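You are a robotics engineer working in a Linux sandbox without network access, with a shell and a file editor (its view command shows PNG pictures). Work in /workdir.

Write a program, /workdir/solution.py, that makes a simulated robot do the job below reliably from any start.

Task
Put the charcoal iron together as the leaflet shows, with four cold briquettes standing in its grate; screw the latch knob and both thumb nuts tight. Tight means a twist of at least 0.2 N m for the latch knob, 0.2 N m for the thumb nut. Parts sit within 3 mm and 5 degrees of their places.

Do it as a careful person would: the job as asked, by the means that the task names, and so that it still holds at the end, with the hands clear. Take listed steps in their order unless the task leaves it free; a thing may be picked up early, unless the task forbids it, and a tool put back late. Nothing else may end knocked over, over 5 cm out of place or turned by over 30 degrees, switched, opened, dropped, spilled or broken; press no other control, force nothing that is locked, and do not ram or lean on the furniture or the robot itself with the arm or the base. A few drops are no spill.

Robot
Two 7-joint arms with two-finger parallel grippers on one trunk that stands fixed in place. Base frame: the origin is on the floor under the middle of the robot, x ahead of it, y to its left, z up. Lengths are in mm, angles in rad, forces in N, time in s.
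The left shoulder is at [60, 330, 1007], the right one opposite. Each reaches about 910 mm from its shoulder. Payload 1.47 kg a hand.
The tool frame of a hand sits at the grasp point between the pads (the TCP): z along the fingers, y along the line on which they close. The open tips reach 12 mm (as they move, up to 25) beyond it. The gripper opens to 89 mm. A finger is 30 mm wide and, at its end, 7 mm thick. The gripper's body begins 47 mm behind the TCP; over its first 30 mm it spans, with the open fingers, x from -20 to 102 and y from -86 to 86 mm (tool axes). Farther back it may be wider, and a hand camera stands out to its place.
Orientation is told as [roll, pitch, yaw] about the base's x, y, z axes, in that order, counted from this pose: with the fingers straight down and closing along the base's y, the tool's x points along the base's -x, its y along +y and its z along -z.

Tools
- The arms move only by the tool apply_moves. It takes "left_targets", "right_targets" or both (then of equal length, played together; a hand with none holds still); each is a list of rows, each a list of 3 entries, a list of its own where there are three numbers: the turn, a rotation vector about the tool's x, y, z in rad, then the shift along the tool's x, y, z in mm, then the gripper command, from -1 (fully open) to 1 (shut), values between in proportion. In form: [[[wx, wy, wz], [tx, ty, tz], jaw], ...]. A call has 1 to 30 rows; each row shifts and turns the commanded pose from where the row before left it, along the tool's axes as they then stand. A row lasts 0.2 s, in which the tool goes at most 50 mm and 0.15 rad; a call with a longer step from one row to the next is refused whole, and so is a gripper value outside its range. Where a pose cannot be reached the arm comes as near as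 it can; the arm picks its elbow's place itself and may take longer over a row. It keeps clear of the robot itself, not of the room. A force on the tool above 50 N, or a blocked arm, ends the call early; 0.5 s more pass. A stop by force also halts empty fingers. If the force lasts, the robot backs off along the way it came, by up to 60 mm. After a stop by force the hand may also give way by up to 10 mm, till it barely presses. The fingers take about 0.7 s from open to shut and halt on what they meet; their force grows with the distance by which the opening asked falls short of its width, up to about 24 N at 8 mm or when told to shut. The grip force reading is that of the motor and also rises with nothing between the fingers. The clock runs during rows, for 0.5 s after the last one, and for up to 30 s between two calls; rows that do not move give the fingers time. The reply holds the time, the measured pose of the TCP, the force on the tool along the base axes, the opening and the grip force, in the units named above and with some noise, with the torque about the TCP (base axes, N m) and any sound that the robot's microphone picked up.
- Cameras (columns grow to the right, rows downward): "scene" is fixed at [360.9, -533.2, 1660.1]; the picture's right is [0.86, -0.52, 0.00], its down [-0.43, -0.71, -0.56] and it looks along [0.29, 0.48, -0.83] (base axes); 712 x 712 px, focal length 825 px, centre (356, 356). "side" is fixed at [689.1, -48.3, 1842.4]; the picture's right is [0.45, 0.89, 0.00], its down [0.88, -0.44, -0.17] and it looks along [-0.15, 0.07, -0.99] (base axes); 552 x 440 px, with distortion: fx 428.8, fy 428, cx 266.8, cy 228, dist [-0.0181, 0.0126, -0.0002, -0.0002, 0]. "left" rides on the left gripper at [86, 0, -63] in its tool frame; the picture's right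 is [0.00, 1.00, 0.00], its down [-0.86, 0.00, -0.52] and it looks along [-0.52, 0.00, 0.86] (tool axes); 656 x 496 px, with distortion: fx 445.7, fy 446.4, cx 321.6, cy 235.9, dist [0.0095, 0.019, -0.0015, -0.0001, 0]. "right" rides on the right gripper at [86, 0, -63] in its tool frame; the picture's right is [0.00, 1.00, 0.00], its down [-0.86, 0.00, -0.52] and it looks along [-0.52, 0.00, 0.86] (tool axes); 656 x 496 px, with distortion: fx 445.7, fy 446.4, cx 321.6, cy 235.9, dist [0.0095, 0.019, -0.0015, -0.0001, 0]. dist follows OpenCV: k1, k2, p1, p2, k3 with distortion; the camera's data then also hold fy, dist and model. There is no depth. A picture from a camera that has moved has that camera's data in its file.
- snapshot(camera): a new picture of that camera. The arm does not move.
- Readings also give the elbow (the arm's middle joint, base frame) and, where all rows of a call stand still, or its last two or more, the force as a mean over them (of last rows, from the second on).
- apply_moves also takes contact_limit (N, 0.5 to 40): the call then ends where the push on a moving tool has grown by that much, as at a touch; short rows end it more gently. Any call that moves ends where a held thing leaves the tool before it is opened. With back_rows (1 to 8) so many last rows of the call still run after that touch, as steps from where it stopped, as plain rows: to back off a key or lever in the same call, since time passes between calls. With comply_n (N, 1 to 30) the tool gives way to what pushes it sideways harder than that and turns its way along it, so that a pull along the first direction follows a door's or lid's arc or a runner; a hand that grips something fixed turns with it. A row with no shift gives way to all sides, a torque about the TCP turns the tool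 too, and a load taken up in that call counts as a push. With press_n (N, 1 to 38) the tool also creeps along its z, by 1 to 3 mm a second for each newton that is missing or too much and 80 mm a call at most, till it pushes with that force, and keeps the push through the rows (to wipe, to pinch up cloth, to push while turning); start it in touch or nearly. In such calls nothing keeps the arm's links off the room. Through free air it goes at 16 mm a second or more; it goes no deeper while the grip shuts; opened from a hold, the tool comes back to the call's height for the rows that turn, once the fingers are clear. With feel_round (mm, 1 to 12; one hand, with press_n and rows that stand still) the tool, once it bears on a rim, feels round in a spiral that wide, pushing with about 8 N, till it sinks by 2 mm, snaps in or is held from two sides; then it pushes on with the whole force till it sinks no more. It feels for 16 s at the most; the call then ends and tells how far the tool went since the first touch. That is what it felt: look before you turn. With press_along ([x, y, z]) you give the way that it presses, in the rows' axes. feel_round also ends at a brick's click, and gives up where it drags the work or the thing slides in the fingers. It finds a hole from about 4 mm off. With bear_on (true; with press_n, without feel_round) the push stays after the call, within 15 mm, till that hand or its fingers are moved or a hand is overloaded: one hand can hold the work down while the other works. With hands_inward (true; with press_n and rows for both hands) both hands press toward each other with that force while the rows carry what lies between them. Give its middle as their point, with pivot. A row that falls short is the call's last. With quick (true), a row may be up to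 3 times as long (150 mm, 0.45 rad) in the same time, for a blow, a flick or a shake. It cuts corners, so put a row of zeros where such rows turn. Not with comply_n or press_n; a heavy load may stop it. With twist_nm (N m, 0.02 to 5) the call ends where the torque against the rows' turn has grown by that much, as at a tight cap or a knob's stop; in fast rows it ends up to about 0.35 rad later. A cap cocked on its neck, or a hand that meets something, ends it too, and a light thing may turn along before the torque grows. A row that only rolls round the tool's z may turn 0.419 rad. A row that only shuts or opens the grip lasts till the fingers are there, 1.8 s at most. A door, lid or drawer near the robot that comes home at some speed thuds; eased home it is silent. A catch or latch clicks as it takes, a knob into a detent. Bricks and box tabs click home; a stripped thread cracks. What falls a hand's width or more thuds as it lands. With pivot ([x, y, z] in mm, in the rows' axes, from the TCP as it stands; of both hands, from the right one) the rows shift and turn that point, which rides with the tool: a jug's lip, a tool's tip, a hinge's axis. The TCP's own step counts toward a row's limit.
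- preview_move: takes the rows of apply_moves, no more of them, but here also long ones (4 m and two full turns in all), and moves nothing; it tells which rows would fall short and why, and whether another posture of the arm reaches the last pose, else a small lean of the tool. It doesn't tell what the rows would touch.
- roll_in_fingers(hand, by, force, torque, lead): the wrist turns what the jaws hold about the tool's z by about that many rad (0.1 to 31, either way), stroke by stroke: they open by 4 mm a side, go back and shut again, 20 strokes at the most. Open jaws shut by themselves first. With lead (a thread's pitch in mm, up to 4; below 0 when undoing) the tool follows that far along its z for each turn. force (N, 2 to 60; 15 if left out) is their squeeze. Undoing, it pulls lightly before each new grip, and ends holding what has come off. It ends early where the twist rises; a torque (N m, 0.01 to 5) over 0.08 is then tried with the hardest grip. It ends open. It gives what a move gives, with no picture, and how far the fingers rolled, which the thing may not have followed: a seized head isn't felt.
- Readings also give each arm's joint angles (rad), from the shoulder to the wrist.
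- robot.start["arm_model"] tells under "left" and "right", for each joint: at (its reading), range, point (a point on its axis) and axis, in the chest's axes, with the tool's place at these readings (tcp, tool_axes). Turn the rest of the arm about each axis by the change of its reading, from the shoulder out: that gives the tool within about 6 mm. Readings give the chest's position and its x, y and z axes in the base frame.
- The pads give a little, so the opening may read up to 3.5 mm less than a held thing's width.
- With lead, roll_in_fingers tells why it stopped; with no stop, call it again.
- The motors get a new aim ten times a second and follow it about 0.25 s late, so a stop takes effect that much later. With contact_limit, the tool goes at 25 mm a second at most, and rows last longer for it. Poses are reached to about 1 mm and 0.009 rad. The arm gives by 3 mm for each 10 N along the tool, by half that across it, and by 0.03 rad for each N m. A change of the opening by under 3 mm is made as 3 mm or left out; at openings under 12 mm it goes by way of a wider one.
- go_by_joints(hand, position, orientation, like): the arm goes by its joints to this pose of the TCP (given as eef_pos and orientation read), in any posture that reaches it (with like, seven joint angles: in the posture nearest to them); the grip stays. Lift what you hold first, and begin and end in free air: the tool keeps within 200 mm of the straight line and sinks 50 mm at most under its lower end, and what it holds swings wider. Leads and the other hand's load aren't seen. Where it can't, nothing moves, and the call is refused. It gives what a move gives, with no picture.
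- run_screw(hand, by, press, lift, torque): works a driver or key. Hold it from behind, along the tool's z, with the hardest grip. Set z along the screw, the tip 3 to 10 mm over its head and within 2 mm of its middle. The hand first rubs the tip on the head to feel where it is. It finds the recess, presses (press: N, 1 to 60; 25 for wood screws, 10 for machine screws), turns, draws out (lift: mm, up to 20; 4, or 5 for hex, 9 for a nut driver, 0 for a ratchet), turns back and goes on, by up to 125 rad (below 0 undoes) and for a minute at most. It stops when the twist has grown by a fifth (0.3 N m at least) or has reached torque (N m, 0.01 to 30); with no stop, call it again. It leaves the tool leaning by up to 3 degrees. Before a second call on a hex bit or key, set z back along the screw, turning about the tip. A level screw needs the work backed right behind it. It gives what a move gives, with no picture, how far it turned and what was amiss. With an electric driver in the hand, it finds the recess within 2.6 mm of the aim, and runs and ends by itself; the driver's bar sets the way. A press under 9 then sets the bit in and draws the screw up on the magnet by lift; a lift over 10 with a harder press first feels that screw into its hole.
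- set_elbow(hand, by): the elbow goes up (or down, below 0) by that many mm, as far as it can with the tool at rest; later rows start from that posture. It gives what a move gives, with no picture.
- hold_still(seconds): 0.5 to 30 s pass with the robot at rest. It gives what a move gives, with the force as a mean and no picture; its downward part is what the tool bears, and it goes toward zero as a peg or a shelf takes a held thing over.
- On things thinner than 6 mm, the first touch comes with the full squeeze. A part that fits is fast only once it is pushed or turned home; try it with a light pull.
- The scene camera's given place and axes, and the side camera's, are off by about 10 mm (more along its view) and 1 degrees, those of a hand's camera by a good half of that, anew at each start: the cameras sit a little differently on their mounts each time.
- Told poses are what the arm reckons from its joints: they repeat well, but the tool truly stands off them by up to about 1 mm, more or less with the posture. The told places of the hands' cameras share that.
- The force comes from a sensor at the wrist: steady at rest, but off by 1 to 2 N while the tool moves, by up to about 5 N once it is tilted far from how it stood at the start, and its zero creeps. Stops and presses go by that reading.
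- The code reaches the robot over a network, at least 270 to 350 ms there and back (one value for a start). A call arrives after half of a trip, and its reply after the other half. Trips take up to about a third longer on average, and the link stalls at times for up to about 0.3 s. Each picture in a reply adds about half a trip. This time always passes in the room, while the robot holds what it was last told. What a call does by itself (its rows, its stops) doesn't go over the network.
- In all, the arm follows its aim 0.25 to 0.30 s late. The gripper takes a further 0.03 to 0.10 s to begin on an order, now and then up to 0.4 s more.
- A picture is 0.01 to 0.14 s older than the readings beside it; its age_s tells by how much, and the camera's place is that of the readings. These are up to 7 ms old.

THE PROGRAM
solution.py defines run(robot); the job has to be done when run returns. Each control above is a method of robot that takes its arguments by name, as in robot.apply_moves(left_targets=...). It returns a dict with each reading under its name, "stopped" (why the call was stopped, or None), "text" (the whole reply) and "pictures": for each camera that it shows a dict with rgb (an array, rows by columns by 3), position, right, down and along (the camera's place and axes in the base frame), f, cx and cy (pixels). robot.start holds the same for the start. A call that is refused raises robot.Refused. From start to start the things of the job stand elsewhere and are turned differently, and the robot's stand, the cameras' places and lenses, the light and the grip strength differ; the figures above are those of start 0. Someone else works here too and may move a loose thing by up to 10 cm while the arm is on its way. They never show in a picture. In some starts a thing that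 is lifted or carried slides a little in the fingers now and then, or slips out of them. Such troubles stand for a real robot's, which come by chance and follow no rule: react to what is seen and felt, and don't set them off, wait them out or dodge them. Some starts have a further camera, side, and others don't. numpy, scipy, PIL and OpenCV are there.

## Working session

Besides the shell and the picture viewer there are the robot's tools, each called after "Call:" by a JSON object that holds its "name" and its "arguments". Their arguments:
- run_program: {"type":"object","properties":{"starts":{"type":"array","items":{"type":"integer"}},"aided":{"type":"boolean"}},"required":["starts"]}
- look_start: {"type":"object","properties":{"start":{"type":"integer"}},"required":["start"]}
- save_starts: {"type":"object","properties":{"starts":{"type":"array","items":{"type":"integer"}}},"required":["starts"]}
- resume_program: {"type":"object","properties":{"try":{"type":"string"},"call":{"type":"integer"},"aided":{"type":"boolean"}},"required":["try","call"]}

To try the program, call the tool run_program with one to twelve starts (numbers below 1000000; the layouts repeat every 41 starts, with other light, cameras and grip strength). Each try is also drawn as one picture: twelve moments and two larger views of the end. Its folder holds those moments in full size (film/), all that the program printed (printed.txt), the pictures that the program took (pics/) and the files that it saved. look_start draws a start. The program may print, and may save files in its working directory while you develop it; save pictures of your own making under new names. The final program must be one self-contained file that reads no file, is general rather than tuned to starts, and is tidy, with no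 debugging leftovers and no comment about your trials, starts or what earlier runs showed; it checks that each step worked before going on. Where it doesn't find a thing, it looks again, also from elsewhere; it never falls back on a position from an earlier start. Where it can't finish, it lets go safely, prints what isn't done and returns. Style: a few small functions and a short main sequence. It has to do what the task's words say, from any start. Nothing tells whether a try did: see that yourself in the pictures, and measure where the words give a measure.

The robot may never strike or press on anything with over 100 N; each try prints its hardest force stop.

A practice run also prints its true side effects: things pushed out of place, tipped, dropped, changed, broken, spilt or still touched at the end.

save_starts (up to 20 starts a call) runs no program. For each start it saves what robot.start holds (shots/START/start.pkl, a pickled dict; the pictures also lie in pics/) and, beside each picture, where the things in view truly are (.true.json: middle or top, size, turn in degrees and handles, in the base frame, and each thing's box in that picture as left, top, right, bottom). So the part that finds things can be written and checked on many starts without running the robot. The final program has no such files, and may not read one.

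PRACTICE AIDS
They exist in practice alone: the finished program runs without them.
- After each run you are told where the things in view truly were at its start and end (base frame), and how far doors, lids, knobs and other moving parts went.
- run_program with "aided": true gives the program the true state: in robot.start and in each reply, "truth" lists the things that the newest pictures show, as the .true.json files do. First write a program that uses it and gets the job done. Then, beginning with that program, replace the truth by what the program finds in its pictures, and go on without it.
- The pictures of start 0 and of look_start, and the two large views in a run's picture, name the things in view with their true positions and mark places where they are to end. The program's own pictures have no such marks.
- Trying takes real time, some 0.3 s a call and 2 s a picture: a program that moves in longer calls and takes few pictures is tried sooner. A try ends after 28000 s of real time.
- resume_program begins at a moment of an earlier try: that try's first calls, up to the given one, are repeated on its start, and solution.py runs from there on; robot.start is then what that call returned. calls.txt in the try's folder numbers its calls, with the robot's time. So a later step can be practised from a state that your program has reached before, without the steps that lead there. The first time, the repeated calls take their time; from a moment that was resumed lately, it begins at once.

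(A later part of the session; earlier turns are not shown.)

```bash
cd /workdir; cat dev/src/8_*.py
```

```text
# ---------------------------------------------------------------- handling the parts

Step = namedtuple("Step", "kind host seat entry thread")
STEPS = [Step("grate", "body", at(-19, 0, 12), RIM - 15, 0),
         *[Step("briquette", "grate", at(x, 0, 8), 5, 0) for x in RINGS],
         Step("lid", "body", at(z=RIM), 15, 0),
         Step("knob", "lid", at(NOSE_STUD, 0, LID_THICKNESS), 5, 7),
         Step("shield", "lid", at(np.mean(LID_STUDS), 0, 16), STUD_TOP - 16, 0),
         *[Step("pillar", "lid", at(x, 0, 19), STUD_TOP - 19, 0) for x in LID_STUDS],
         Step("handle", "lid", at(np.mean(LID_STUDS), 0, 64), STUD_TOP - 64, 0),
         *[Step("nut", "lid", at(x, 0, 86), 5, 7) for x in LID_STUDS]]
PITCH, TIGHT = 1.25, 0.2
TURNING_HEIGHTS = {"knob": 24.5, "nut": 3}


def seat_of(bench, step, raised=0):
    return bench.named(step.host)[0].pose @ step.seat @ at(z=raised)


def slides(arm, view):
    """How the load may sit by now, as (pose, axes, spread along them, doubt): as before, sunk, swung or shifted anyhow."""
    place, pinch = view.tool @ inv(arm.grasp), view.tool @ at(z=tip(arm.width) - 5)
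    ray = moved(place, arm.load.shape.middle) - view.pose[:3, 3]
    yield place, view.tool, (0.8, 0.8, 0.8, 0.8), 0
    for down in (-view.tool[2, :3], -arm.taken[2, :3]):
        axes = view.tool @ spun("y", np.degrees(np.arctan2(down[0], down[2])))
        if abs(axes[:3, 2] @ ray) < 0.9 * norm(ray):
            yield from ((at(*sunk * axes[:3, 2]) @ place, axes, (0.6, 3, 0.8, 0.8), 0.06) for sunk in (4, 9))
    for turn in (5, -5, 10, -10, 16, -16):
        yield pinch @ spun("y", turn) @ inv(pinch) @ place, view.tool, (0.8, 0.8, 2, 0.8), 0.1
    for turn in (3, -3, 7, -7) if arm.load.kind == "lid" else ():
        yield pinch @ spun("z", turn) @ inv(pinch) @ place, view.tool, (0.8, 0.8, 2, 2), 0.1
    for x, z in itertools.product((0, 5, -5), (0, 6)):
        yield pinch @ at(x, 0, z) @ inv(pinch) @ place, view.tool, (2, 2, 5, 0.8), 0.2


def check_load(arm):
    """Fits how the part sits between the fingers. Gives the view, in a list; an empty one if nothing fits."""
    part, view, rated = arm.load, arm.snap(), []
    for guess, axes, (across, along, swing, twist), doubt in slides(arm, view):
        spread = np.r_[across, 0.4, along, np.radians([0.5, swing, twist])]
        guess = fit(part.shape, guess, [view], [], (14, 9, 6, 4, 3, 3), spread, axes)
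        rated.append((support(part.shape, guess, [view], []) - doubt, guess))
    quality, part.pose = max(rated, key=lambda pair: pair[0])
    if quality < 0.18:
        return []
    arm.grasp = inv(part.pose) @ view.tool
    return [view]


def pick(bench, part, hop):
    """Takes a part, after a close look at it."""
    arm, grasp, part.pose = hop.arm, hop.grasp, hop.source
    bench.use(arm)
    roomy = bench.room(part).gaps(part.pose @ grasp, swept(part.kind), 2)[0] > 0.7
    arm.grip(opening(part.kind, PLAY if roomy else LEAST_PLAY))
    arm.hover(part.pose @ grasp, bench.wary_room(moved(part.pose, part.shape.corners)[:, 2].max() - bench.table))
    tilt = 0.2 if lean(part.pose) % 90 < 1 or lean(part.pose) % 90 > 89 else 3
    place, quality = bench.refit(part, [arm.snap()], spreads(3, 0.4, tilt, 4), widely=True)
    astray = norm(moved(place, part.shape.middle) - part.middle()) > 3
    if quality < (SURE if astray else 0.2):
        bench.search(part)
        raise Setback(f"the {part.kind} is not where it was")
    part.pose, tool = place, place @ grasp
    if astray and np.isinf(options([arm], part.kind, place[None], grasp[None], bench.room(part)).min()):
        raise Setback(f"the {part.kind} has moved")
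    arm.move(at(z=arm.tool()[2, 3] - tool[2, 3] - 10) @ tool)
    if not arm.move(tool, stride=5, contact_limit=6) and arm.tool()[2, 3] > tool[2, 3] + 2:
        raise Setback(f"the fingers met something above the {part.kind}")
    if part.kind == "lid":
        arm.move(tool @ at(z=5), stride=1, contact_limit=3)
    arm.grip(0)
    if not -4 < arm.width - GRIPS[part.kind][0] < 2.5:
        raise Setback(f"the {part.kind} is not rightly between the fingers")
    bench.things.remove(part)
    arm.load, arm.taken = part, arm.tool()
    arm.grasp = grasp @ at(*(inv(tool) @ arm.taken)[:3, 3] * (1, 0, 1))
    arm.withdraw(bench.room())
    check_load(arm)


def carry(bench, arm, targets):
    """Brings the load over the handiest of some poses, and gives that one."""
    room = bench.room()
    costs = options([arm], arm.load.kind, targets, arm.grasp[None], room).ravel()
    if np.isinf(costs.min()):
        raise Setback(f"the {arm.load.kind} cannot be set down as it is held")
    arm.hover(targets[costs.argmin()] @ arm.grasp, room)
    return targets[costs.argmin()]


def lower(arm, target, entry):
    """Lowers the load into a seat that begins so far above the target. Tells whether it went home."""
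    def height():
        return (arm.tool() @ inv(arm.grasp))[2, 3] - target[2, 3]

    if not arm.move(at(z=entry + 6) @ target @ arm.grasp, stride=5, contact_limit=8):
        return False
    if arm.move(at(z=entry - 10) @ target @ arm.grasp, stride=3, contact_limit=4) and entry < 8:
        return False
    if height() > max(entry - 5, 1.8):
        arm.press(0.8, press_n=6, feel_round=4)
    if entry > 8 and height() < entry - 2:
        for force in (6, 8, 12):
            if height() > 1.5:
                arm.press(min(1.5 + height() / 14, 6), press_n=force, comply_n=2)
    return -5 < height() < (4.5 if entry > 8 else 2.4)


def release(bench, arm):
    part, arm.load = arm.load, None
    part.pose = arm.tool() @ inv(arm.grasp)
    arm.grip(opening(part.kind, LEAST_PLAY + 1))
    bench.things.append(part)
    arm.withdraw(bench.room())
    return part


def set_down(bench, arm, targets):
    """Puts the load on the board or the table, and looks how it has come to rest."""
    target = carry(bench, arm, targets)
    doubt = 3 if check_load(arm) else 20
    arm.move(at(z=doubt + 3) @ target @ arm.grasp, stride=15)
    arm.move(at(z=-doubt) @ target @ arm.grasp, stride=3, contact_limit=3)
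    part = release(bench, arm)
    views = bench.look_around(part.middle(), 240, bench.room(), 2)
    place, quality = bench.refit(part, views, spreads(5, 2, 6, 10), widely=True)
    if quality < SURE:
        return bench.search(part)
    part.pose = settled(part.kind, place, views, screens_for(bench.things, part), bench.room(part))


def fetch(bench, step):
    """Picks a loose part for a step, by way of the board if it has to be turned or handed over. Gives the arm."""
    for _ in range(4):
        if step.kind in bench.missing():
            bench.complete([])
        seats = alike(step.kind, seat_of(bench, step, step.thread))
        parts = [(part, bench.room(part)) for part in bench.next_parts(step.kind)]
        hops = [(best_hop(bench.arms, step.kind, part.pose, seats, room), part, True) for part, room in parts]
        if min(hop.cost for hop, *_ in hops) > 16:
            hops += [(detour(bench.arms, part, seats, bench.named("board")[0].pose, room), part, False) for part, room in parts]
        hop, part, direct = min(hops, key=lambda option: option[0].cost)
        if not hop.arm:
            break
        pick(bench, part, hop)
        if direct:
            return hop.arm
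        set_down(bench, hop.arm, alike(step.kind, hop.target))
    raise Setback(f"there is no way to bring the {step.kind} to its seat")


def insert(bench, arm, step):
    """Puts the load in its seat and lets go."""
    host, = bench.named(step.host)
    target = carry(bench, arm, alike(step.kind, seat_of(bench, step, step.thread)))
    for _ in range(3):
        views = check_load(arm)
        if not views:
            raise Setback(f"the {step.kind} has shifted in the fingers")
        seen = bench.refit(host, views, spreads(0.7, 0.4, 0.05, 0.2), screens_for([arm.load]))[0]
        if lower(arm, at(*(seen @ inv(host.pose) @ target - target)[:2, 3]) @ target, step.entry):
            return release(bench, arm)
        arm.withdraw(bench.room())
    raise Setback(f"the {step.kind} does not go into its seat")


def sits(bench, part, step, raised=0):
    """Looks at a part from two sides, and tells whether it is in its seat, or up to so far above it."""
    like = alike(part.kind, seat_of(bench, step))
    turn = inv(seat_of(bench, step)) @ like[np.argmax(like[:, :3, 0] @ part.pose[:3, 0])]
    views = bench.look_around(part.middle(), 220 + part.shape.radius / 2, bench.room(), 2)
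    sighted, rated = None if part.kind == "lid" else bench.sight_iron(views), []
    sighted = np.eye(4) if sighted is None else sighted
    for height in {0, raised / 2, raised}:
        part.pose = sighted @ seat_of(bench, step, height) @ turn
        rated.append(bench.refit(part, views, spreads(2, 2, 3, 2)))
    seen, quality = max(rated, key=lambda pair: pair[1])
    error = vector(inv(sighted @ seat_of(bench, step) @ turn) @ seen) * (1, 1, 1, 1, 1, part.kind not in ROUND_PARTS)
    part.pose = seat_of(bench, step) @ turn @ pose((*error[:2], np.clip(error[2], 0, raised)), (0, 0, error[5]))
    return quality > 0.25 and norm(error[:2]) < 3 and -4 < error[2] < raised + 3 and np.degrees(norm(error[3:])) < 5


def regrip(arm, tool, kind, free):
    """Opens, rolls back to a pose and shuts again. Gives that pose, moved toward where the force is as with free fingers."""
    roll = np.degrees(vector(inv(arm.aimed()) @ tool)[5])
    back = [(np.eye(4), opening(kind))] + [(spun("z", roll / 8), opening(kind))] * 8
    shift = inv(arm.aimed() @ spun("z", roll)) @ tool
    arm.play(back + [(shift, opening(kind)), (np.eye(4), opening(kind)), (np.eye(4), 0)])
    if abs(arm.width - GRIPS[kind][0]) > 4:
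        raise Setback(f"the {kind} is not between the fingers")
    across = arm.told[:3, 1]
    return at(*np.clip(0.08 * (arm.force - free) @ across, -0.6, 0.6) * across) @ tool


def greatest_twist(arm, zero):
    """Turns on in small steps, until the twist is well above the one asked for."""
    twist = 0
    for _ in range(18):
        arm.play([(spun("z", 1.8), 0)])
        twist = max(twist, arm.torque[2] - zero)
        if twist > 1.5 * TIGHT:
            break
    return twist


def tighten(arm, tool, half, kind):
    """Turns a part on in strokes about a pose. Gives the greatest twist that it has borne.

    If the fingers slip before the twist is well above the one asked for, further strokes draw the part tighter.
    """
    start, free, zero, twist = tool @ spun("z", -half), arm.force, arm.torque[2], 0
    stroke = [(at(z=PITCH * half / 180), 0)] + [(spun("z", 2 * half / (half // 4)), 0)] * int(half // 4)
    for _ in range(int(9 * 180 / half) + 4):
        start = regrip(arm, start, kind, free)
        if not arm.play(stroke, twist_nm=0.16):
            start = regrip(arm, start, kind, free)
            twist = greatest_twist(arm, zero)
        if twist > TIGHT / 2:
            break
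    if not TIGHT / 2 < twist < 1.5 * TIGHT:
        return twist
    for _ in range(int(600 / half)):
        start = regrip(arm, start, kind, free)
        arm.play(stroke)
    regrip(arm, start, kind, free)
    return max(twist, greatest_twist(arm, zero))


def screw(bench, part, step):
    """Turns a part down its stud until it is tight."""
    height = seat_of(bench, step)[2, 3] + TURNING_HEIGHTS[part.kind]
    tool = at(*part.pose[:2, 3], height) @ DOWNWARD @ at(z=-tip(GRIPS[part.kind][0]))
    arm, tool, half = stroke_window(bench.arms, part.kind, tool, bench.room(part))
    bench.use(arm)
    arm.grip(opening(part.kind))
    arm.hover(tool, bench.room())
    place, quality = bench.refit(part, [arm.snap()], spreads(1, 0.4, 0.1, 1))
    tool = at(*(place - part.pose)[:2, 3] * (quality > 0.4)) @ tool
    if not arm.move(tool, stride=5, contact_limit=6):
        raise Setback(f"the fingers met something beside the {part.kind}")
    twist = tighten(arm, tool, half, part.kind)
    arm.grip(opening(part.kind))
    arm.withdraw(bench.room())
    if twist < TIGHT or not sits(bench, part, step):
        raise Setback(f"the {part.kind} is not screwed home")


def unload(bench, arm):
    """Puts the load down: a round part on a free spot if that can be done, anything else where it was taken."""
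    part, room = arm.load, bench.room()
    spots = free_spots(bench.named("board")[0].pose, part.shape.radius, room)[:5] if part.kind in ROUND_PARTS else []
    for places in [standing_at(spot) for spot in spots] + [lying_at(spot, part.kind) for spot in spots]:
        if np.isfinite(options([arm], part.kind, places, arm.grasp[None], room).min()):
            return set_down(bench, arm, places)
    arm.hover(arm.taken, room)
    arm.move(at(z=-3) @ arm.taken, stride=3, contact_limit=3)
    bench.search(release(bench, arm))


def recover(bench):
    """After a setback: puts down what is held, frees the hand and finds what was lost."""
    arm = bench.active
    part = arm.load
    if part and arm.width < GRIPS[part.kind][0] - 6:
        arm.load, part.pose = None, at(*(arm.tool() - arm.taken)[:2, 3]) @ arm.taken @ inv(arm.grasp)
        arm.withdraw(bench.room())
        return bench.search(part)
    if not part and arm.opening == 0:
        arm.grip(arm.width + PLAY)
    arm.withdraw(bench.room())
    if part:
        unload(bench, arm)


def carry_out(bench, step):
    """Does one step of the leaflet, trying again after setbacks. Tells whether it is done."""
    part = None
    for attempt in range(12):
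        try:
            if attempt:
                recover(bench)
                bench.check_iron()
            if attempt % 4 == 3:
                bench.review()
            if part not in bench.things:
                part = insert(bench, fetch(bench, step), step)
            if not any(sits(bench, part, step, step.thread) for _ in range(2)):
                bench.search(part)
                raise Setback(f"the {step.kind} is not in its seat")
            part.loose = False
            if step.thread:
                screw(bench, part, step)
            return True
        except Setback as setback:
            print(f"Setback: {setback}.")
    return False


def clear_hands(bench):
    """Puts down whatever is still held, and moves both arms away."""
    for _ in range(3):
        try:
            if bench.active.load or bench.active.opening == 0:
                recover(bench)
            for arm in bench.arms:
                bench.park(arm)
            return
        except Setback as setback:
            print(f"Setback: {setback}.")


def run(robot):
    bench, remaining = Bench(robot), list(STEPS)
    try:
        bench.survey()
        bench.check_iron()
        while remaining and carry_out(bench, remaining[0]):
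            remaining.pop(0)
    except Setback as setback:
        print(f"Setback: {setback}.")
    clear_hands(bench)
    print(f"Not done: {', '.join(step.kind for step in remaining)}." if remaining else "The iron is put together.")
```

```bash
cd /workdir; cat dev/src/5_*.py dev/src/6_*.py
```

```text
# ---------------------------------------------------------------- the arms

FULL_WIDTH = 88.8
DOWNWARD = spun("y", 180)
STILL = [0, 0, 0]


def hand_pose(yaw, tilt=0.0):
    """The tool turned about the vertical, then tilted so that its camera rises."""
    return spun("z", yaw) @ DOWNWARD @ spun("y", tilt)


def headroom(tools, points, room):
    """How far the tool must rise from each pose to be clear of everything around."""
    return np.maximum(50, 15 - room.gaps(tools, points, 20))


class Arm:
    """An arm with its calibration. The robot's own poses are called told, all others are true.

    Its wrist keeps out of the barred balls, where the other arm stands and rests.
    """

    def __init__(self, robot, name):
        self.robot, self.name = robot, name
        model = robot.start["arm_model"][name]
        chest = frame(robot.start["chest axes"], robot.start["chest position"])
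        self.pivots, self.axes = moved(chest, np.array(model["point"])), np.array(model["axis"]) @ chest[:3, :3].T
        self.axes /= norm(self.axes, axis=1, keepdims=True)
        self.zero, self.zero_tool = np.array(model["at"]), chest @ frame(model["tool_axes"], model["tcp"])
        self.low, self.high = np.array(model["range"]).T
        self.side = np.sign(self.pivots[0, 1])
        self.rest = at(300, 480 * self.side, 1090) @ hand_pose(-90 * self.side)
        self.barred = [(point * (1, -1, 1), 240) for point in (self.pivots[0], self.rest[:3, 3] + (0, 0, 100))]
        self.calibration, self.cast = np.zeros(12), None
        self.load = self.grasp = self.taken = None
        self.read(robot.start)
        self.aim, self.opening = self.told, self.width

    def chain(self, joints):
        """For rows of joint angles: the tool's pose, and each joint's pivot and axis."""
        joints = np.atleast_2d(joints)
        link, pivots, axes = np.tile(np.eye(4), (len(joints), 1, 1)), [], []
        for angle, pivot, axis in zip((joints - self.zero).T[..., None, None], self.pivots, self.axes):
            pivots.append(link[:, :3, :3] @ pivot + link[:, :3, 3])
            axes.append(link[:, :3, :3] @ axis)
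            cross = np.cross(np.eye(3), axis)
            link[:, :3, :3] = link[:, :3, :3] @ (np.eye(3) + np.sin(angle) * cross + (1 - np.cos(angle)) * cross @ cross)
            link[:, :3, 3] = pivots[-1] - link[:, :3, :3] @ pivot
        return link @ self.zero_tool, np.stack(pivots, 1), np.stack(axes, 1)

    def correction(self, joints):
        """What makes a told pose true, given the calibrated offsets of the first six joints."""
        told, true = self.chain([joints, joints + np.r_[self.calibration[6:], 0]])[0]
        return true @ inv(told)

    def camera(self):
        return CAMERA @ pose(self.calibration[:3], self.calibration[3:6])

    def solve(self, targets, joints, rounds=14):
        """Joint angles for the targets near the given ones, and how awkward they are (inf: out of reach)."""
        joints = np.array(np.broadcast_to(joints, (len(targets), 7)))
        for remaining in range(rounds, 0, -1):
            tools, pivots, axes = self.chain(joints)
            turns = Rotation.from_matrix(targets[:, :3, :3] @ tools[:, :3, :3].transpose(0, 2, 1)).as_rotvec()
            error = np.c_[(targets - tools)[:, :3, 3] / 300, turns][..., None]
            columns = np.concatenate([np.cross(axes, tools[:, None, :3, 3] - pivots) / 300, axes], 2)
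            rows = columns.transpose(0, 2, 1)
            cramped = np.maximum(self.low + 0.45 - joints, 0) - np.maximum(joints - self.high + 0.45, 0)
            step = (cramped - 0.2 * joints * (0, 0, 1, 0, 1, 0, 0))[..., None] * (remaining > 5)
            step = (step + columns @ np.linalg.solve(rows @ columns + 1e-3 * np.eye(6), error - rows @ step))[..., 0]
            joints += step / np.maximum(1, np.abs(step).max(1, keepdims=True) / 0.6)
            joints = np.clip(joints, self.low + 0.12, self.high - 0.12)
        twist = np.abs(joints[:, [2, 4]])
        cost = twist.sum(1) + 4 * ramp(joints[:, 3], 1.0, 0.55) + 2 * ramp(np.abs(joints[:, 6]), 2.4, 3)
        fine = (300 * norm(error, axis=(1, 2)) < 1.5) & (joints[:, 3] > 0.55) & (twist < 1.3).all(1)
        for point, radius in self.barred:
            fine &= norm(pivots[:, 4] - point, axis=1) > radius
        return joints, np.where(fine, cost, np.inf)

    def postures(self, targets, room):
        """The easiest posture for each target that keeps the forearm off the room, and its cost."""
        away = targets[:, :3, 3] - 245 * targets[:, :3, 2] - self.pivots[0]
        seeds = np.tile([0, 0.2, 0, 1.7, 0, 1.3, 0], (3, len(targets), 1))
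        seeds[..., 0] = np.arctan2(away[:, 1], away[:, 0]) * self.axes[0, 2]
        seeds[..., 6] = [[-2], [0], [2]]
        joints, cost = self.solve(np.tile(targets, (3, 1, 1)), seeds.reshape(-1, 7), 22)
        pivots = self.chain(joints)[1]
        forearm = np.linspace(pivots[:, 3], pivots[:, 4], 8)
        cost[(forearm[..., 2] - room.height(forearm, 50)).min(0) < 70] = np.inf
        best = cost.reshape(3, -1).argmin(0) * len(targets) + np.arange(len(targets))
        return joints[best], cost[best]

    def effort(self, tools, heights, room):
        """How awkward it is to reach each pose and to rise from it by its height."""
        joints, cost = self.postures(tools, room)
        raised = tools.copy()
        raised[:, 2, 3] += heights
        return np.maximum(cost, self.solve(raised, joints)[1])

    def read(self, reply):
        turn = Rotation.from_euler("xyz", reply[f"{self.name}_orientation"]).as_rotvec()
        self.told = pose(reply[f"{self.name}_eef_pos"], turn) @ DOWNWARD
        self.joints, self.width = np.array(reply[f"{self.name}_joint angles"]), reply[f"{self.name}_width"]
        self.force, self.torque = np.array(reply[f"{self.name}_ft_force"]), np.array(reply[f"{self.name}_torque"])

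    def tool(self):
        return self.correction(self.joints) @ self.told

    def aimed(self):
        return self.correction(self.joints) @ self.aim

    def finish(self, reply, aim):
        """Takes in a reply. Tells whether the call ran to its end and reached its aim."""
        self.read(reply)
        miss = np.inf if reply["stopped"] else norm(vector(inv(aim) @ self.told) * (1, 1, 1, 60, 60, 60))
        self.aim = aim if miss < 2.5 else self.told
        if self.load and self.width < GRIPS[self.load.kind][0] - 6:
            raise Setback(f"the {self.load.kind} slipped out")
        return miss < 5

    def play(self, steps, **options):
        """Runs rows given as (step of the tool, opening)."""
        for first in range(0, len(steps), 30):
            aim, rows = self.aim, []
            for step, self.opening in steps[first:first + 30]:
                aim, change = aim @ step, vector(step)
                rows.append([change[3:].tolist(), change[:3].tolist(), max(-1.0, 1 - 2 * self.opening / FULL_WIDTH)])
            if not self.finish(self.robot.apply_moves(**{f"{self.name}_targets": rows}, **options), aim):
                return False
        return True

    def steps_to(self, target, stride=30):
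        told = inv(self.correction(self.solve(target[None], self.joints, 4)[0][0])) @ target
        change = vector(inv(self.aim) @ told)
        turn = 0.4 if norm(change[3:5]) < 1e-3 and norm(change[:3]) < 1e-3 else 0.14
        count = int(max(norm(change[:3]) / stride, norm(change[3:]) / turn)) + 1
        way = [pose(*np.split(change * k / count, 2)) for k in range(count + 1)]
        return [(inv(a) @ b, self.opening) for a, b in zip(way, way[1:])]

    def move(self, target, stride=30, **options):
        return self.play(self.steps_to(target, stride), **options)

    def press(self, seconds, **options):
        """Pushes straight down by feel."""
        self.play([(np.eye(4), self.opening)] * round(5 * seconds), press_along=(-self.told[2, :3]).tolist(), **options)
        self.aim = self.told

    def grip(self, width):
        self.play([(np.eye(4), width)] * 2)

    def outline(self):
        """Points on the hand and on what it holds, in the tool frame."""
        points = hand_points(round(max(self.width, self.opening)))
        return np.r_[points, moved(inv(self.grasp), self.load.shape.edges["point"])] if self.load else points

    def raised(self, joints, height):
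        """A posture that much higher, drawn in toward the shoulder as far as the reach demands."""
        tool = self.chain(joints)[0][0]
        inward = (self.pivots[0] - tool[:3, 3]) * (1, 1, 0)
        targets = [pose(inward / norm(inward) * pull + (0, 0, height)) @ tool for pull in (0, 25, 50, 90, 140)]
        found, cost = self.solve(np.array(targets), joints)
        return found[cost.argmin() if np.isfinite(cost.min()) else -1]

    def travel(self, target, joints, room):
        """Goes by the joints to a pose, as low as the things on the way allow."""
        for height in (0, 40, 90, 160, 240):
            corners = [self.raised(end, height) for end in (self.joints, joints) if height]
            way = [self.joints, *corners, joints]
            tools = self.chain(np.concatenate([np.linspace(a, b, 25) for a, b in zip(way, way[1:])]))[0]
            gaps = room.gaps(tools, self.outline(), 16)
            if gaps.min() > min(10, gaps[0] - 3) and gaps[25 if corners else 0:].min() > 10:
                for corner in corners:
                    self.swing(corner)
                return self.swing(joints, inv(self.correction(joints)) @ target)
        raise Setback(f"the {self.name} arm has no free way")

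    def swing(self, joints, told=None, longest=2.0):
        """Follows the straight line in joint space, in pieces that the robot accepts."""
        if np.abs(joints - self.joints).max() > longest:
            self.swing((joints + self.joints) / 2, None, longest)
            return self.swing(joints, told, longest)
        told = self.chain(joints)[0][0] if told is None else told
        angles = Rotation.from_matrix((told @ DOWNWARD)[:3, :3]).as_euler("xyz")
        try:
            reply = self.robot.go_by_joints(hand=self.name, position=told[:3, 3].tolist(),
                                            orientation=angles.tolist(), like=joints.tolist())
        except self.robot.Refused as refusal:
            span = np.abs(joints - self.joints).max()
            if span < 0.3:
                self.barred.append((self.chain(joints)[1][0, 4], 110))
                raise Setback(f"the {self.name} arm was refused a move: {refusal}") from None
            return self.swing(joints, told, 0.8 * span)
        if not self.finish(reply, told):
            raise Setback(f"the {self.name} arm did not arrive: {reply['stopped']}")

    def visit(self, target, room):
        joints, cost = self.postures(target[None], room)
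        if np.isinf(cost[0]):
            raise Setback(f"the {self.name} arm cannot reach its aim")
        self.travel(target, joints[0], room)

    def hover(self, tool, room):
        """Goes to where a straight way down leads to the pose."""
        self.visit(at(z=headroom(tool, self.outline(), room)[0]) @ tool, room)

    def withdraw(self, room):
        self.move(at(z=headroom(self.tool(), self.outline(), room)[0]) @ self.aimed(), stride=12)

    def snap(self):
        self.read(self.robot.hold_still(seconds=0.5))
        return View(self, self.robot.snapshot(camera=self.name)["pictures"][self.name])

    def viewpoint(self, point, yaw, tilt, distance, room):
        """The free and reachable way to look at a point that comes nearest to the one asked for."""
        changes = list(itertools.product((0, 20, -20, 45, -45, 80, -80, 130, -130), (0, 15, -15, 30), (0, 50, 100)))
        cameras = [hand_pose(yaw + turn, tilt + tip_up) @ CAMERA for turn, tip_up, _ in changes]
        for camera, (_, _, further) in zip(cameras, changes):
            camera[:3, 3] = point - (distance + further) * camera[:3, 2]
        tools = np.array(cameras) @ inv(CAMERA)
        joints, cost = self.postures(tools, room)
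        cost += np.abs(changes) @ (1 / 25, 1 / 15, 1 / 40) + np.where(room.gaps(tools, self.outline(), 20) < 20, np.inf, 0)
        return cost.min(), tools[cost.argmin()], joints[cost.argmin()]



# ---------------------------------------------------------------- planning grasps

GRIPS = {"grate": (11.4, -2.2, 33), "lid": (24, np.mean(LID_STUDS), 11), "shield": (50, 0, 1.5), "handle": (28, 0, 11),
         "briquette": (28, 0, 24), "knob": (28, 0, 27), "pillar": (20, 0, 27), "nut": (27, 0, 9)}
PLAY, LEAST_PLAY = 11, 7
Hop = namedtuple("Hop", "cost arm source grasp target")
NO_HOP = Hop(np.inf, None, None, None, None)


def opening(kind, play=PLAY):
    return round(GRIPS[kind][0] + play)


@lru_cache(None)
def swept(kind, play=PLAY):
    """Points of the open hand, and of the finger tips shut on the part."""
    shut = hand_points(round(GRIPS[kind][0]))
    return np.r_[hand_points(opening(kind, play)), shut[shut[:, 2] > 18]]


@lru_cache(None)
def family(kind, yaw, tilt):
    """The best tool poses of one direction in a part's frame, with a cost for a poor hold."""
    shape, (width, x, z) = SHAPES[kind], GRIPS[kind]
    pad = np.mgrid[-12:13, :1, -28:-1].reshape(3, -1).T + (0, width / 2 - 1.3, tip(width))
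    rated = []
    for side, depth in itertools.product((0, 7, -7, 14, -14, 30, -30, 45, -45), (10, 7, 4.5, 2, 0.7, -0.5, -4)):
        grasp = at(x, 0, z) @ hand_pose(yaw, tilt) @ at(side, 0, depth - tip(width))
        area = (shape.gaps(moved(grasp, pad)).min(1) < 0).sum()
        if area >= 20 and shape.gaps(moved(grasp, hand_points(opening(kind)))).min() > 2.5:
            swinging = 3 * abs(grasp[1, 1]) if kind == "lid" else 0
            rated.append((3 * ramp(area, 130, 20) + abs(side) / 10 + swinging, grasp))
    rated = sorted(rated, key=lambda pair: pair[0])[:15 if kind in ROUND_PARTS else None]
    return np.array([grasp for _, grasp in rated]), np.array([cost for cost, _ in rated])


def directions(kind):
    """The yaws and tilts from which a part may be taken, straight ones first."""
    tilts = [0, 15, -15, 30, -30]
    if kind in ROUND_PARTS:
        return [(0, tilt) for tilt in tilts + [45, -45, 52, 60, -60, 67, 75, -75, 90, -90, 105, -105, 120, -120]]
    return [(yaw, tilt) for tilt in tilts for yaw in range(0, 360, 15 if kind == "lid" else 180)]


def alike(kind, place):
    """The poses that show a part just as this one does, and let about level fingers take it."""
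    if kind not in ROUND_PARTS:
        return np.array([place, place @ spun("z", 180)][:1 + (kind in TWO_ENDED)])
    if lean(place) < 8:
        return np.array([place @ spun("z", yaw) for yaw in range(0, 360, 15)])
    level = place @ spun("z", np.degrees(np.arctan2(place[2, 1], place[2, 0])))
    ends = [level, level @ upended(SHAPES[kind])][:1 + (kind in TWO_ENDED)]
    return np.array([end @ spun("z", yaw + roll) for end in ends for yaw in (0, 180) for roll in (0, 8, -8, 17, -17)])


def crowding(kind, tools, room):
    """A cost for how near the hand comes to other things at each pose; inf where it can't get by them."""
    gaps = room.gaps(tools, swept(kind, LEAST_PLAY), 0)
    costs, free = np.where(gaps < -0.3, np.inf, 4 * ramp(gaps, 2, 0)), gaps >= -0.3
    for play, margin, wanted, cost in ((LEAST_PLAY, 2, 1, 7), (PLAY, 2, 2.5, 6), (PLAY, 4, 0.5, 3), (PLAY, 8, 0.5, 1)):
        costs[free] += cost * ramp(room.gaps(tools[free], swept(kind, play), margin), wanted, 0)
    return costs


def options(arms, kind, places, grasps, room):
    """The cost, by arm, place and grasp, of holding a part there."""
    tools = places[:, None] @ grasps
    costs = crowding(kind, tools.reshape(-1, 4, 4), room).reshape(tools.shape[:2]) + 14 * np.abs(tools[..., 2, 1])
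    free = np.isfinite(costs).any(1)
    easiest, costs = tools[free, costs[free].argmin(1)], np.tile(costs, (len(arms), 1, 1))
    if free.any():
        heights = np.maximum(headroom(easiest, swept(kind), room), 15 - room.gaps(places[free], SHAPES[kind].edges["point"], 20))
        for arm, cost in zip(arms, costs):
            cost[free] += arm.effort(easiest, heights + 5, room)[:, None]
    return costs


def best_hop(arms, kind, place, targets, room, extra=0):
    """The cheapest way for one arm to take a part from its place to one of the targets."""
    best, sources = NO_HOP, alike(kind, place)
    for yaw, tilt in directions(kind):
        if abs(tilt) / 12 + 1 >= best.cost:
            break
        grasps, holds = family(kind, yaw, tilt)
        taking = options(arms, kind, sources, grasps, room) if len(grasps) else np.inf
        if np.isfinite(taking).any():
            giving = options(arms, kind, targets, grasps, room) + np.reshape(extra, (-1, 1))
            total = taking + giving.min(1, keepdims=True) + holds + abs(tilt) / 12
            arm, source, grasp = np.unravel_index(total.argmin(), total.shape)
            if total.min() < best.cost:
                target = targets[giving[arm, :, grasp].argmin()]
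                best = Hop(total.min(), arms[arm], sources[source], grasps[grasp], target)
    return best


def free_spots(board, radius, room):
    """Roomy places on the board, apart from one another, the handiest first."""
    spots = moved(board, np.mgrid[-400:401:15, -135:136:15, :1].reshape(3, -1).T)
    bare = np.abs(room.heights[0] - board[2, 3]) < 4
    space = cv2.distanceTransform((room.heights[0] < board[2, 3] + 4).astype(np.uint8), cv2.DIST_L2, 3)[Room.cells(spots)]
    usable = (cv2.distanceTransform(bare.astype(np.uint8), cv2.DIST_L2, 3)[Room.cells(spots)] > radius) & (space > radius + 15)
    merit = np.minimum(space - radius, 55) - 0.1 * norm(spots[:, :2] - (430, 0), axis=1)
    chosen = []
    for spot in spots[usable][np.argsort(-merit[usable])]:
        if all(norm(spot - other) > 70 for other in chosen):
            chosen.append(spot)
    return chosen[:10]


def standing_at(spot):
    return np.array([at(*spot) @ spun("z", yaw) for yaw in range(0, 360, 15)])


def lying_at(spot, kind):
    return np.array([at(*spot + (0, 0, GRIPS[kind][0] / 2)) @ spun("z", yaw) @ spun("y", 90) @ at(*-SHAPES[kind].middle) @ spun("z", roll)
                     for yaw in range(0, 360, 30) for roll in (0, 180)])


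def detour(arms, part, seats, board, room):
    """A hop to a spot on the board from which the seat is easier to reach, with the cost of both."""
    kind, best = part.kind, NO_HOP
    spots = free_spots(board, part.shape.radius, room)
    for spot in spots:
        first = best_hop(arms, kind, part.pose, standing_at(spot), room)
        cost = first.cost + best_hop(arms, kind, first.target, seats, room).cost if first.arm else np.inf
        best = first._replace(cost=cost + 2) if cost + 2 < best.cost else best
        if best.cost < 18:
            break
    if best.arm or not spots or kind not in ROUND_PARTS:
        return best
    lying = np.concatenate([lying_at(spot, kind) for spot in spots[:4]])
    onward = options(arms, kind, lying, family(kind, 0, 60)[0], room).min((0, 2)).reshape(-1, 2).min(1).repeat(2)
    return best_hop(arms, kind, part.pose, lying, room, onward + 20)


def stroke_window(arms, kind, tool, room):
    """The arm, the middle pose and the half angle for the longest free turns about the tool's axis."""
    tools = np.array([tool @ spun("z", yaw) for yaw in range(0, 360, 5)])
    free = room.gaps(tools, hand_points(opening(kind)), 4) > 1
    halves = 5 * (np.cumprod([np.roll(free, k) & np.roll(free, -k) for k in range(18)], 0).sum(0) - 1)
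    rated = []
    for arm in arms:
        joints = arm.postures(tools, room)[0]
        reach = np.minimum(halves, np.degrees(arm.high[6] - np.abs(joints[:, 6])) - 15)
        cost = arm.effort(tools, headroom(tools, swept(kind), room), room) + np.where(reach < 20, np.inf, -reach / 10)
        rated.append((cost.min(), arm, tools[cost.argmin()], reach[cost.argmin()]))
    cost, *window = min(rated, key=lambda option: option[0])
    if np.isinf(cost):
        raise Setback(f"there is no room to turn the {kind}")
    return window
```

```bash
cd /workdir; cat dev/src/7_*.py dev/src/4_*.py
```

```text
# ---------------------------------------------------------------- keeping track of the things

PARTS = {"body": 1, "lid": 1, "grate": 1, "shield": 1, "handle": 1, **ROUND_PARTS}
SURE = 0.5
TOUR = [(-110, 400, 250, 31, 320), (100, 400, 200, 31, 320), (130, 220, 180, 40, 300), (-110, 220, 150, 31, 310),
        (0, 350, 100, 15, 330), (130, 80, 110, 35, 300), (0, 0, 90, 5, 290), (-130, 50, 130, 31, 300),
        (0, 0, 180, 55, 280), (0, 0, 230, 31, 250), (0, 130, 280, 10, 320), (240, 110, 180, 55, 480)]


class Bench:
    """The two arms, and the things on the table as far as they are known."""

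    def __init__(self, robot):
        self.arms = [Arm(robot, name) for name in ("left", "right")]
        self.active = self.arms[0]
        self.things, self.table = [], TABLE

    def named(self, kind):
        return [thing for thing in self.things if thing.kind == kind]

    def missing(self):
        held = [arm.load.kind for arm in self.arms if arm.load]
        counts = {kind: count - len(self.named(kind)) - held.count(kind) for kind, count in PARTS.items()}
        return {kind: count for kind, count in counts.items() if count}

    def room(self, *left_out):
        return Room(self.table, [thing for thing in self.things if thing not in left_out])

    def wary_room(self, height=120):
        """A room that allows for parts up to that height whose places are not known."""
        return Room(self.table + height, self.things)

    def park(self, arm):
        if norm(arm.tool()[:3, 3] - arm.rest[:3, 3]) > 20:
            arm.visit(arm.rest, self.wary_room())

    def use(self, arm):
        """Gets the other arm out of this one's way."""
        self.active = arm
        self.park(self.arms[arm is self.arms[0]])

    def look(self, point, yaw, tilt, distance, room, arms=None):
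        """A view of a point from about that direction, in a list; an empty one if there is no way there."""
        ways = [(arm, *arm.viewpoint(point, yaw, tilt, distance, room)) for arm in arms or self.arms]
        arm, cost, tool, joints = min(ways, key=lambda way: way[1] + 2 * (way[0] is not self.active))
        if np.isinf(cost):
            return []
        self.use(arm)
        try:
            if arm.opening < FULL_WIDTH:
                arm.grip(FULL_WIDTH)
            arm.travel(tool, joints, room)
        except Setback:
            return []
        return [arm.snap()]

    def look_around(self, point, distance, room, count=3):
        arm = self.active
        yaw, turn = heading(arm.tool() @ DOWNWARD), -120 * np.sign(arm.joints[6] * arm.chain(arm.joints)[2][0, 6, 2])
        return [view for k in range(count) for view in self.look(point, yaw + k * turn, 10, distance, room)]

    def tour(self, spread=1.0, turn=0):
        """Views all over the board and around it."""
        middle, room = self.named("board")[0].pose[:3, 3], self.wary_room()
        return [view for arm in sorted(self.arms, key=lambda arm: arm is not self.active) for x, y, yaw, tilt, distance in TOUR
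                for view in self.look(middle + (spread * x, spread * y * arm.side, 0), yaw * arm.side + turn, tilt, distance, room, [arm])]

    def find_board(self):
        views = []
        for x in (480, 380, 600):
            for arm in sorted(self.arms, key=lambda arm: arm is not self.active):
                views += self.look(np.array([x, 250 * arm.side, TABLE]), 270 * arm.side, 31, 480, self.wary_room(), [arm])
            for place in likely_places("board", views, TABLE + BOARD_THICKNESS, [], 1):
                place = fit(SHAPES["board"], place, views, [], (24, 16, 10, 6), spreads(20, 2, 0.3, 3))
                return Thing("board", place if place[0, 1] > 0 else place @ spun("z", 180)), views
        raise Setback("the board is not to be seen")

    def survey(self):
        """Finds the board, the leaflet and the large parts, and calibrates the arms on them."""
        board, views = self.find_board()
        leaflet = Thing("leaflet", board.pose @ at(0, 195, -BOARD_THICKNESS))
        self.things = [board, leaflet]
        views += self.tour()
        calibrate(self.arms, [board], views, (24, 16, 10, 6))
        self.table = board.pose[2, 3] - BOARD_THICKNESS
        self.things = [board]
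        self.spot(views, [kind for kind in PARTS if kind not in ROUND_PARTS])
        calibrate(self.arms, self.things, views, (6, 4, 3, 3))
        self.table = board.pose[2, 3] - BOARD_THICKNESS
        for thing in self.things[1:]:
            thing.pose = settled(thing.kind, thing.pose, views, screens_for(self.things, thing), self.room(thing))
        leaflet.pose = leaflet_place(board.pose, views, screens_for(self.things))
        self.things.append(leaflet)
        self.complete(views)

    def spot(self, views, kinds, hunches=(), least=SURE):
        """Adds the missing parts of these kinds that the views show. Gives the doubtful places."""
        doubtful = []
        for kind, count in self.missing().items():
            if kind in kinds:
                for quality, place in candidates(kind, count, views, self.things, self.room(), hunches):
                    if quality > least:
                        self.things.append(Thing(kind, place))
                    else:
                        doubtful.append(place)
        return doubtful

    def complete(self, views, hunches=()):
        """Looks closer, and then from elsewhere, until no part is missing."""
        for spread, turn in ((1, 0), (1.3, 40), (0.8, -40)):
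            for place in self.spot(views, PARTS, hunches):
                self.spot(self.look_around(place[:3, 3], 260, self.wary_room()), PARTS, [place], SURE - 0.05)
            if not self.missing():
                return
            views = self.tour(spread, turn)
        self.spot(views, PARTS, hunches, SURE - 0.05)
        if self.missing():
            raise Setback(f"not found: {', '.join(self.missing())}")

    def search(self, part):
        """Finds a part again that is not where it was taken to be."""
        self.things = [thing for thing in self.things if thing is not part]
        self.complete(self.look_around(part.middle(), 340, self.wary_room()), [part.pose])

    def refit(self, thing, views, spread, held=(), widely=False):
        """A thing's pose by fresh views, and how well they bear it out."""
        screens, rated = screens_for(self.things, thing) + list(held), []
        guesses = [thing.pose] + ([scan(thing.kind, thing.pose, views, screens, self.room(thing))[1]] if widely else [])
        for guess in guesses:
            place = fit(thing.shape, guess, views, screens, (12, 8, 5, 3, 3), spread)
            rated.append((place, support(thing.shape, place, views, screens) - 0.05 * (guess is not thing.pose)))
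        return max(rated, key=lambda pair: pair[1])

    def iron(self):
        """The body, and the parts that have been put on it."""
        return [thing for thing in self.things if thing.kind in PARTS and not thing.loose]

    def next_parts(self, kind):
        """The loose parts of a kind; those that lie in or on the iron come before all others."""
        body, = self.named("body")
        loose = [part for part in self.named(kind) if part.loose]
        return [part for part in loose if (np.abs(moved(inv(body.pose), part.middle())[:2]) < (125, 55)).all()] or loose

    def follow(self, anchor, seen):
        """Moves the iron over the board to where one of its parts is seen, if that is truly elsewhere."""
        middle = at(*anchor.middle())
        nudge = vector(inv(middle) @ seen @ inv(anchor.pose) @ middle) * (1, 1, 0, 0, 0, 1)
        if norm(nudge[:3]) + 100 * abs(nudge[5]) > 2.2:
            for thing in self.iron():
                thing.pose = middle @ pose(nudge[:3], nudge[3:]) @ inv(middle) @ thing.pose

    def sight_iron(self, views):
        """How the views show the iron, as a move from where it is taken to be; None if they don't show it there."""
        anchor = max(self.iron(), key=lambda thing: (thing.kind == "lid", thing.kind == "body"))
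        seen, quality = self.refit(anchor, views, spreads(3, 2, 0.5, 1.5))
        if quality < 0.25:
            return None
        if quality > 0.4:
            self.follow(anchor, seen)
        return seen @ inv(anchor.pose)

    def check_iron(self):
        """Makes sure where the iron stands, and looks for it further afield if it has been moved."""
        body, = self.named("body")
        others = [thing for thing in self.things if thing not in self.iron()]
        for distance in (300, 400, 340):
            views = self.look_around(body.middle(), distance, self.wary_room(190), 2 + (distance > 300))
            if self.sight_iron(views) is not None:
                return
            for quality, place in candidates("body", 1, views, others, Room(self.table, others), [body.pose]):
                if quality > 0.3:
                    self.follow(body, place)
        raise Setback("the iron is not to be seen")

    def review(self):
        """Looks over the whole bench again for loose parts that have moved."""
        views = self.tour()
        for part in [thing for thing in self.things if thing.loose]:
            near = nearest_views(part.middle(), views, screens_for(self.things, part), 5)
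            if self.refit(part, near, spreads(1, 1, 1, 1))[1] < SURE - 0.1:
                self.things.remove(part)
        self.complete(views)

# ---------------------------------------------------------------- finding things

CELL = 4
GRID = np.stack(np.mgrid[150:1000:CELL, -780:700:CELL], -1).astype(float)
ROUND_PARTS = {"briquette": 4, "knob": 1, "pillar": 2, "nut": 2}
TWO_ENDED = "briquette", "pillar", "shield", "handle"
SLICES = {"board": (WOOD, -1, 0), "body": (BRASS, 40, 40), "lid": (BRASS, 1, 3), "grate": (DARK, 6, 8),
          "shield": (STEEL, 1, 12), "handle": (BROWN, 11, 15), "briquette": (DARK, 20, 3),
          "knob": (BROWN, 27, 6), "pillar": (BRASS, 22, 3), "nut": (BRASS, 7, 3)}


def top_view(views, material, level, screens):
    """How much each cell of the grid, at that height, looks like the material."""
    points = np.dstack([GRID, np.full(GRID.shape[:2], level)])
    total, count = np.full(GRID.shape[:2], 0.1), 1.5
    for view in views:
        pixels = view.project(moved(inv(view.pose), points))
        shown = sample(view.uncovered(screens), pixels)
        total, count = total + shown * sample(view.materials[material], pixels), count + shown
    return (total / count).astype(np.float32)


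@lru_cache(None)
def template(kind, tilt):
    """Weights on the grid for the rim of a slice through the part, against the ground around it."""
    (material, height, _), shape = SLICES[kind], SHAPES[kind]
    reach = int(shape.radius / CELL) + 6
    x, y = np.mgrid[-reach:reach + 1, -reach:reach + 1] * CELL
    points = moved(at(z=height) @ spun("y", -tilt), np.c_[x.ravel(), y.ravel(), 0 * x.ravel()])
    gaps = shape.gaps(points)[:, shape.colours == material].min(1).reshape(x.shape)
    inside = (gaps < 0) & (cv2.distanceTransform((gaps < 0).astype(np.uint8), cv2.DIST_L2, 3) < 7)
    around = (gaps > 3) & (gaps < 13)
    return (inside / inside.sum() - around / around.sum()).astype(np.float32)


def likely_places(kind, views, level, screens, count):
    """Level poses where a slice through the part suits the top view best."""
    material, height, above = SLICES[kind]
    shape, seen = SHAPES[kind], top_view(views, material, level + above, screens)
    attitudes = [(0, yaw) for yaw in np.arange(0, 180 if kind == "board" else 360, 450 / shape.radius)]
    if kind in ROUND_PARTS:
        attitudes = [(0, 0)] + [(90, yaw) for yaw in range(0, 180, 30)]
    turns, scores = [spun("z", yaw) @ spun("y", tilt) @ at(z=-height) for tilt, yaw in attitudes], []
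    for tilt, yaw in attitudes:
        plain = template(kind, tilt)
        turn = cv2.getRotationMatrix2D((len(plain) // 2, len(plain) // 2), yaw, 1)
        scores.append(cv2.filter2D(seen, -1, cv2.warpAffine(plain, turn, plain.shape)))
    best, which = np.max(scores, 0), np.argmax(scores, 0)
    peaks = np.argwhere((best == cv2.dilate(best, np.ones((7, 7)))) & (best > 0.12))
    peaks = sorted(map(tuple, peaks), key=lambda peak: -best[peak])[:count]
    return [at(*GRID[peak], level + above) @ turns[which[peak]] for peak in peaks]


def nearest_views(point, views, screens, count):
    """The closest views that show a point."""
    showing = [view for view in views if view.shows(point[None], screens)[0]]
    return sorted(showing, key=lambda view: norm(view.pose[:3, 3] - point))[:count]


def variants(kind, place):
    """Poses to try at a likely place: the ways a round part stands, leans or lies, or small turns."""
    if kind not in ROUND_PARTS:
        return [place @ spun("z", yaw) for yaw in range(-6, 7, 2)]
    pivot = at(z=SLICES[kind][1])
    return [at(*(place @ pivot)[:3, 3]) @ spun("z", yaw) @ spun("y", tilt) @ inv(pivot)
            for tilt, step in ((0, 360), (30, 60), (60, 45), (90, 20)) for yaw in range(0, 360, step)]


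def scan(kind, place, views, screens, room):
    """Slides a pose over the ground to where its edges best meet those of the views. Gives the score and the pose."""
    shape, shifts = SHAPES[kind], np.mgrid[-20:21:2, -20:21:2, :1].reshape(3, -1).T.astype(np.float32)
    if kind in ROUND_PARTS:
        corners = moved(place, shape.corners[::3])[:, None] + shifts
        shifts[:, 2] = (room.height(corners) - corners[..., 2]).max(0)
    scores, expected = 0 * shifts[:, 0], 40
    for view in views:
        contours = view.contours(shape, place, screens)
        colours, points, normals, lengths = (array[::len(array) // 50 + 1] for array in contours)
        if len(points):
            strength, fitting = view.responses(colours, view.project(points[:, None] + shifts @ view.pose[:3, :3]), normals, 2)
            scores, expected = scores + lengths @ (strength / (strength + 0.08) * fitting), expected + lengths.sum()
    return scores.max() / expected, at(*shifts[scores.argmax()]) @ place


def best_fit(kind, place, views, screens, room):
    """The pose near a likely place that the views bear out best, and its support."""
    shape = SHAPES[kind]
    scanned = sorted((scan(kind, guess, views, screens, room) for guess in variants(kind, place)), key=lambda pair: -pair[0])
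    fitted = [fit(shape, guess, views, screens, (9, 7, 5, 4, 3, 3), spreads(5, 4, 12, 12)) for _, guess in scanned[:4]]
    return max(((support(shape, guess, views, screens), guess) for guess in fitted), key=lambda pair: pair[0])


def settled(kind, place, views, screens, room):
    """Sets a part that nearly stands upright or lies flat exactly so; others stay as they were fitted."""
    shape, is_round = SHAPES[kind], kind in ROUND_PARTS
    if kind in TWO_ENDED and place[2, 2] < 0:
        place = place @ upended(shape)
    if lean(place) < (25 if is_round else 3):
        attitude = spun("z", heading(place))
    elif is_round and abs(lean(place) - 90) < 6:
        attitude = spun("z", heading(place @ spun("y", -90))) @ spun("y", 90)
    else:
        return place
    level = at(*moved(place, shape.middle)) @ attitude @ at(*-shape.middle)
    gap = room.gaps(level, shape.corners, 0)[0]
    level = at(z=-gap) @ level if abs(gap) < 3 and kind not in ("grate", "shield") else level
    level = fit(shape, level, views, screens, (5, 4, 3), spreads(2, 0.1, 0.05, 2))
    leans = 12 < lean(place) < 25 and support(shape, place, views, screens) > support(shape, level, views, screens) + 0.04
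    return place if leans else level


def upended(shape):
    return at(*shape.middle) @ spun("y", 180) @ at(*-shape.middle)


def candidates(kind, count, views, others, room, hunches=()):
    """Up to so many places apart from one another that look like the part, as (support, pose), best first."""
    shape, screens = SHAPES[kind], screens_for(others)
    level = room.table + BOARD_THICKNESS
    covering = screens_for(thing for thing in others if thing.kind != "board")
    rated, apart = [], []
    for place in [*hunches, *likely_places(kind, views, level, covering, 2 * count + 3)]:
        near = nearest_views(moved(place, shape.middle) + (0, 0, 10), views, screens, 5)
        if len(near) > 1:
            quality, place = best_fit(kind, place, near, screens, room)
            rated.append((quality, settled(kind, place, near, screens, room)))
    for quality, place in sorted(rated, key=lambda pair: -pair[0]):
        if all(norm(moved(place, shape.middle) - moved(other, shape.middle)) > 18 for _, other in apart):
            apart.append((quality, place))
    return apart[:count]


def leaflet_place(board, views, screens):
    """Where the leaflet stands behind the board."""
    shape, foot = SHAPES["leaflet"], board @ at(0, 225, -BOARD_THICKNESS)
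    guesses = [foot @ at(x, y) @ spun("z", yaw) for x in (-30, 0, 30) for y in range(-40, 41, 16) for yaw in (-8, -3, 3, 8)]
    views = sorted(views, key=lambda view: -len(view.contours(shape, foot, screens)[0]))[:4]
    guesses = [fit(shape, guess, views, screens, (20, 12, 8, 4), spreads(20, 1, 0.2, 5)) for guess in guesses]
    return max(guesses, key=lambda guess: support(shape, guess, views, screens))
```

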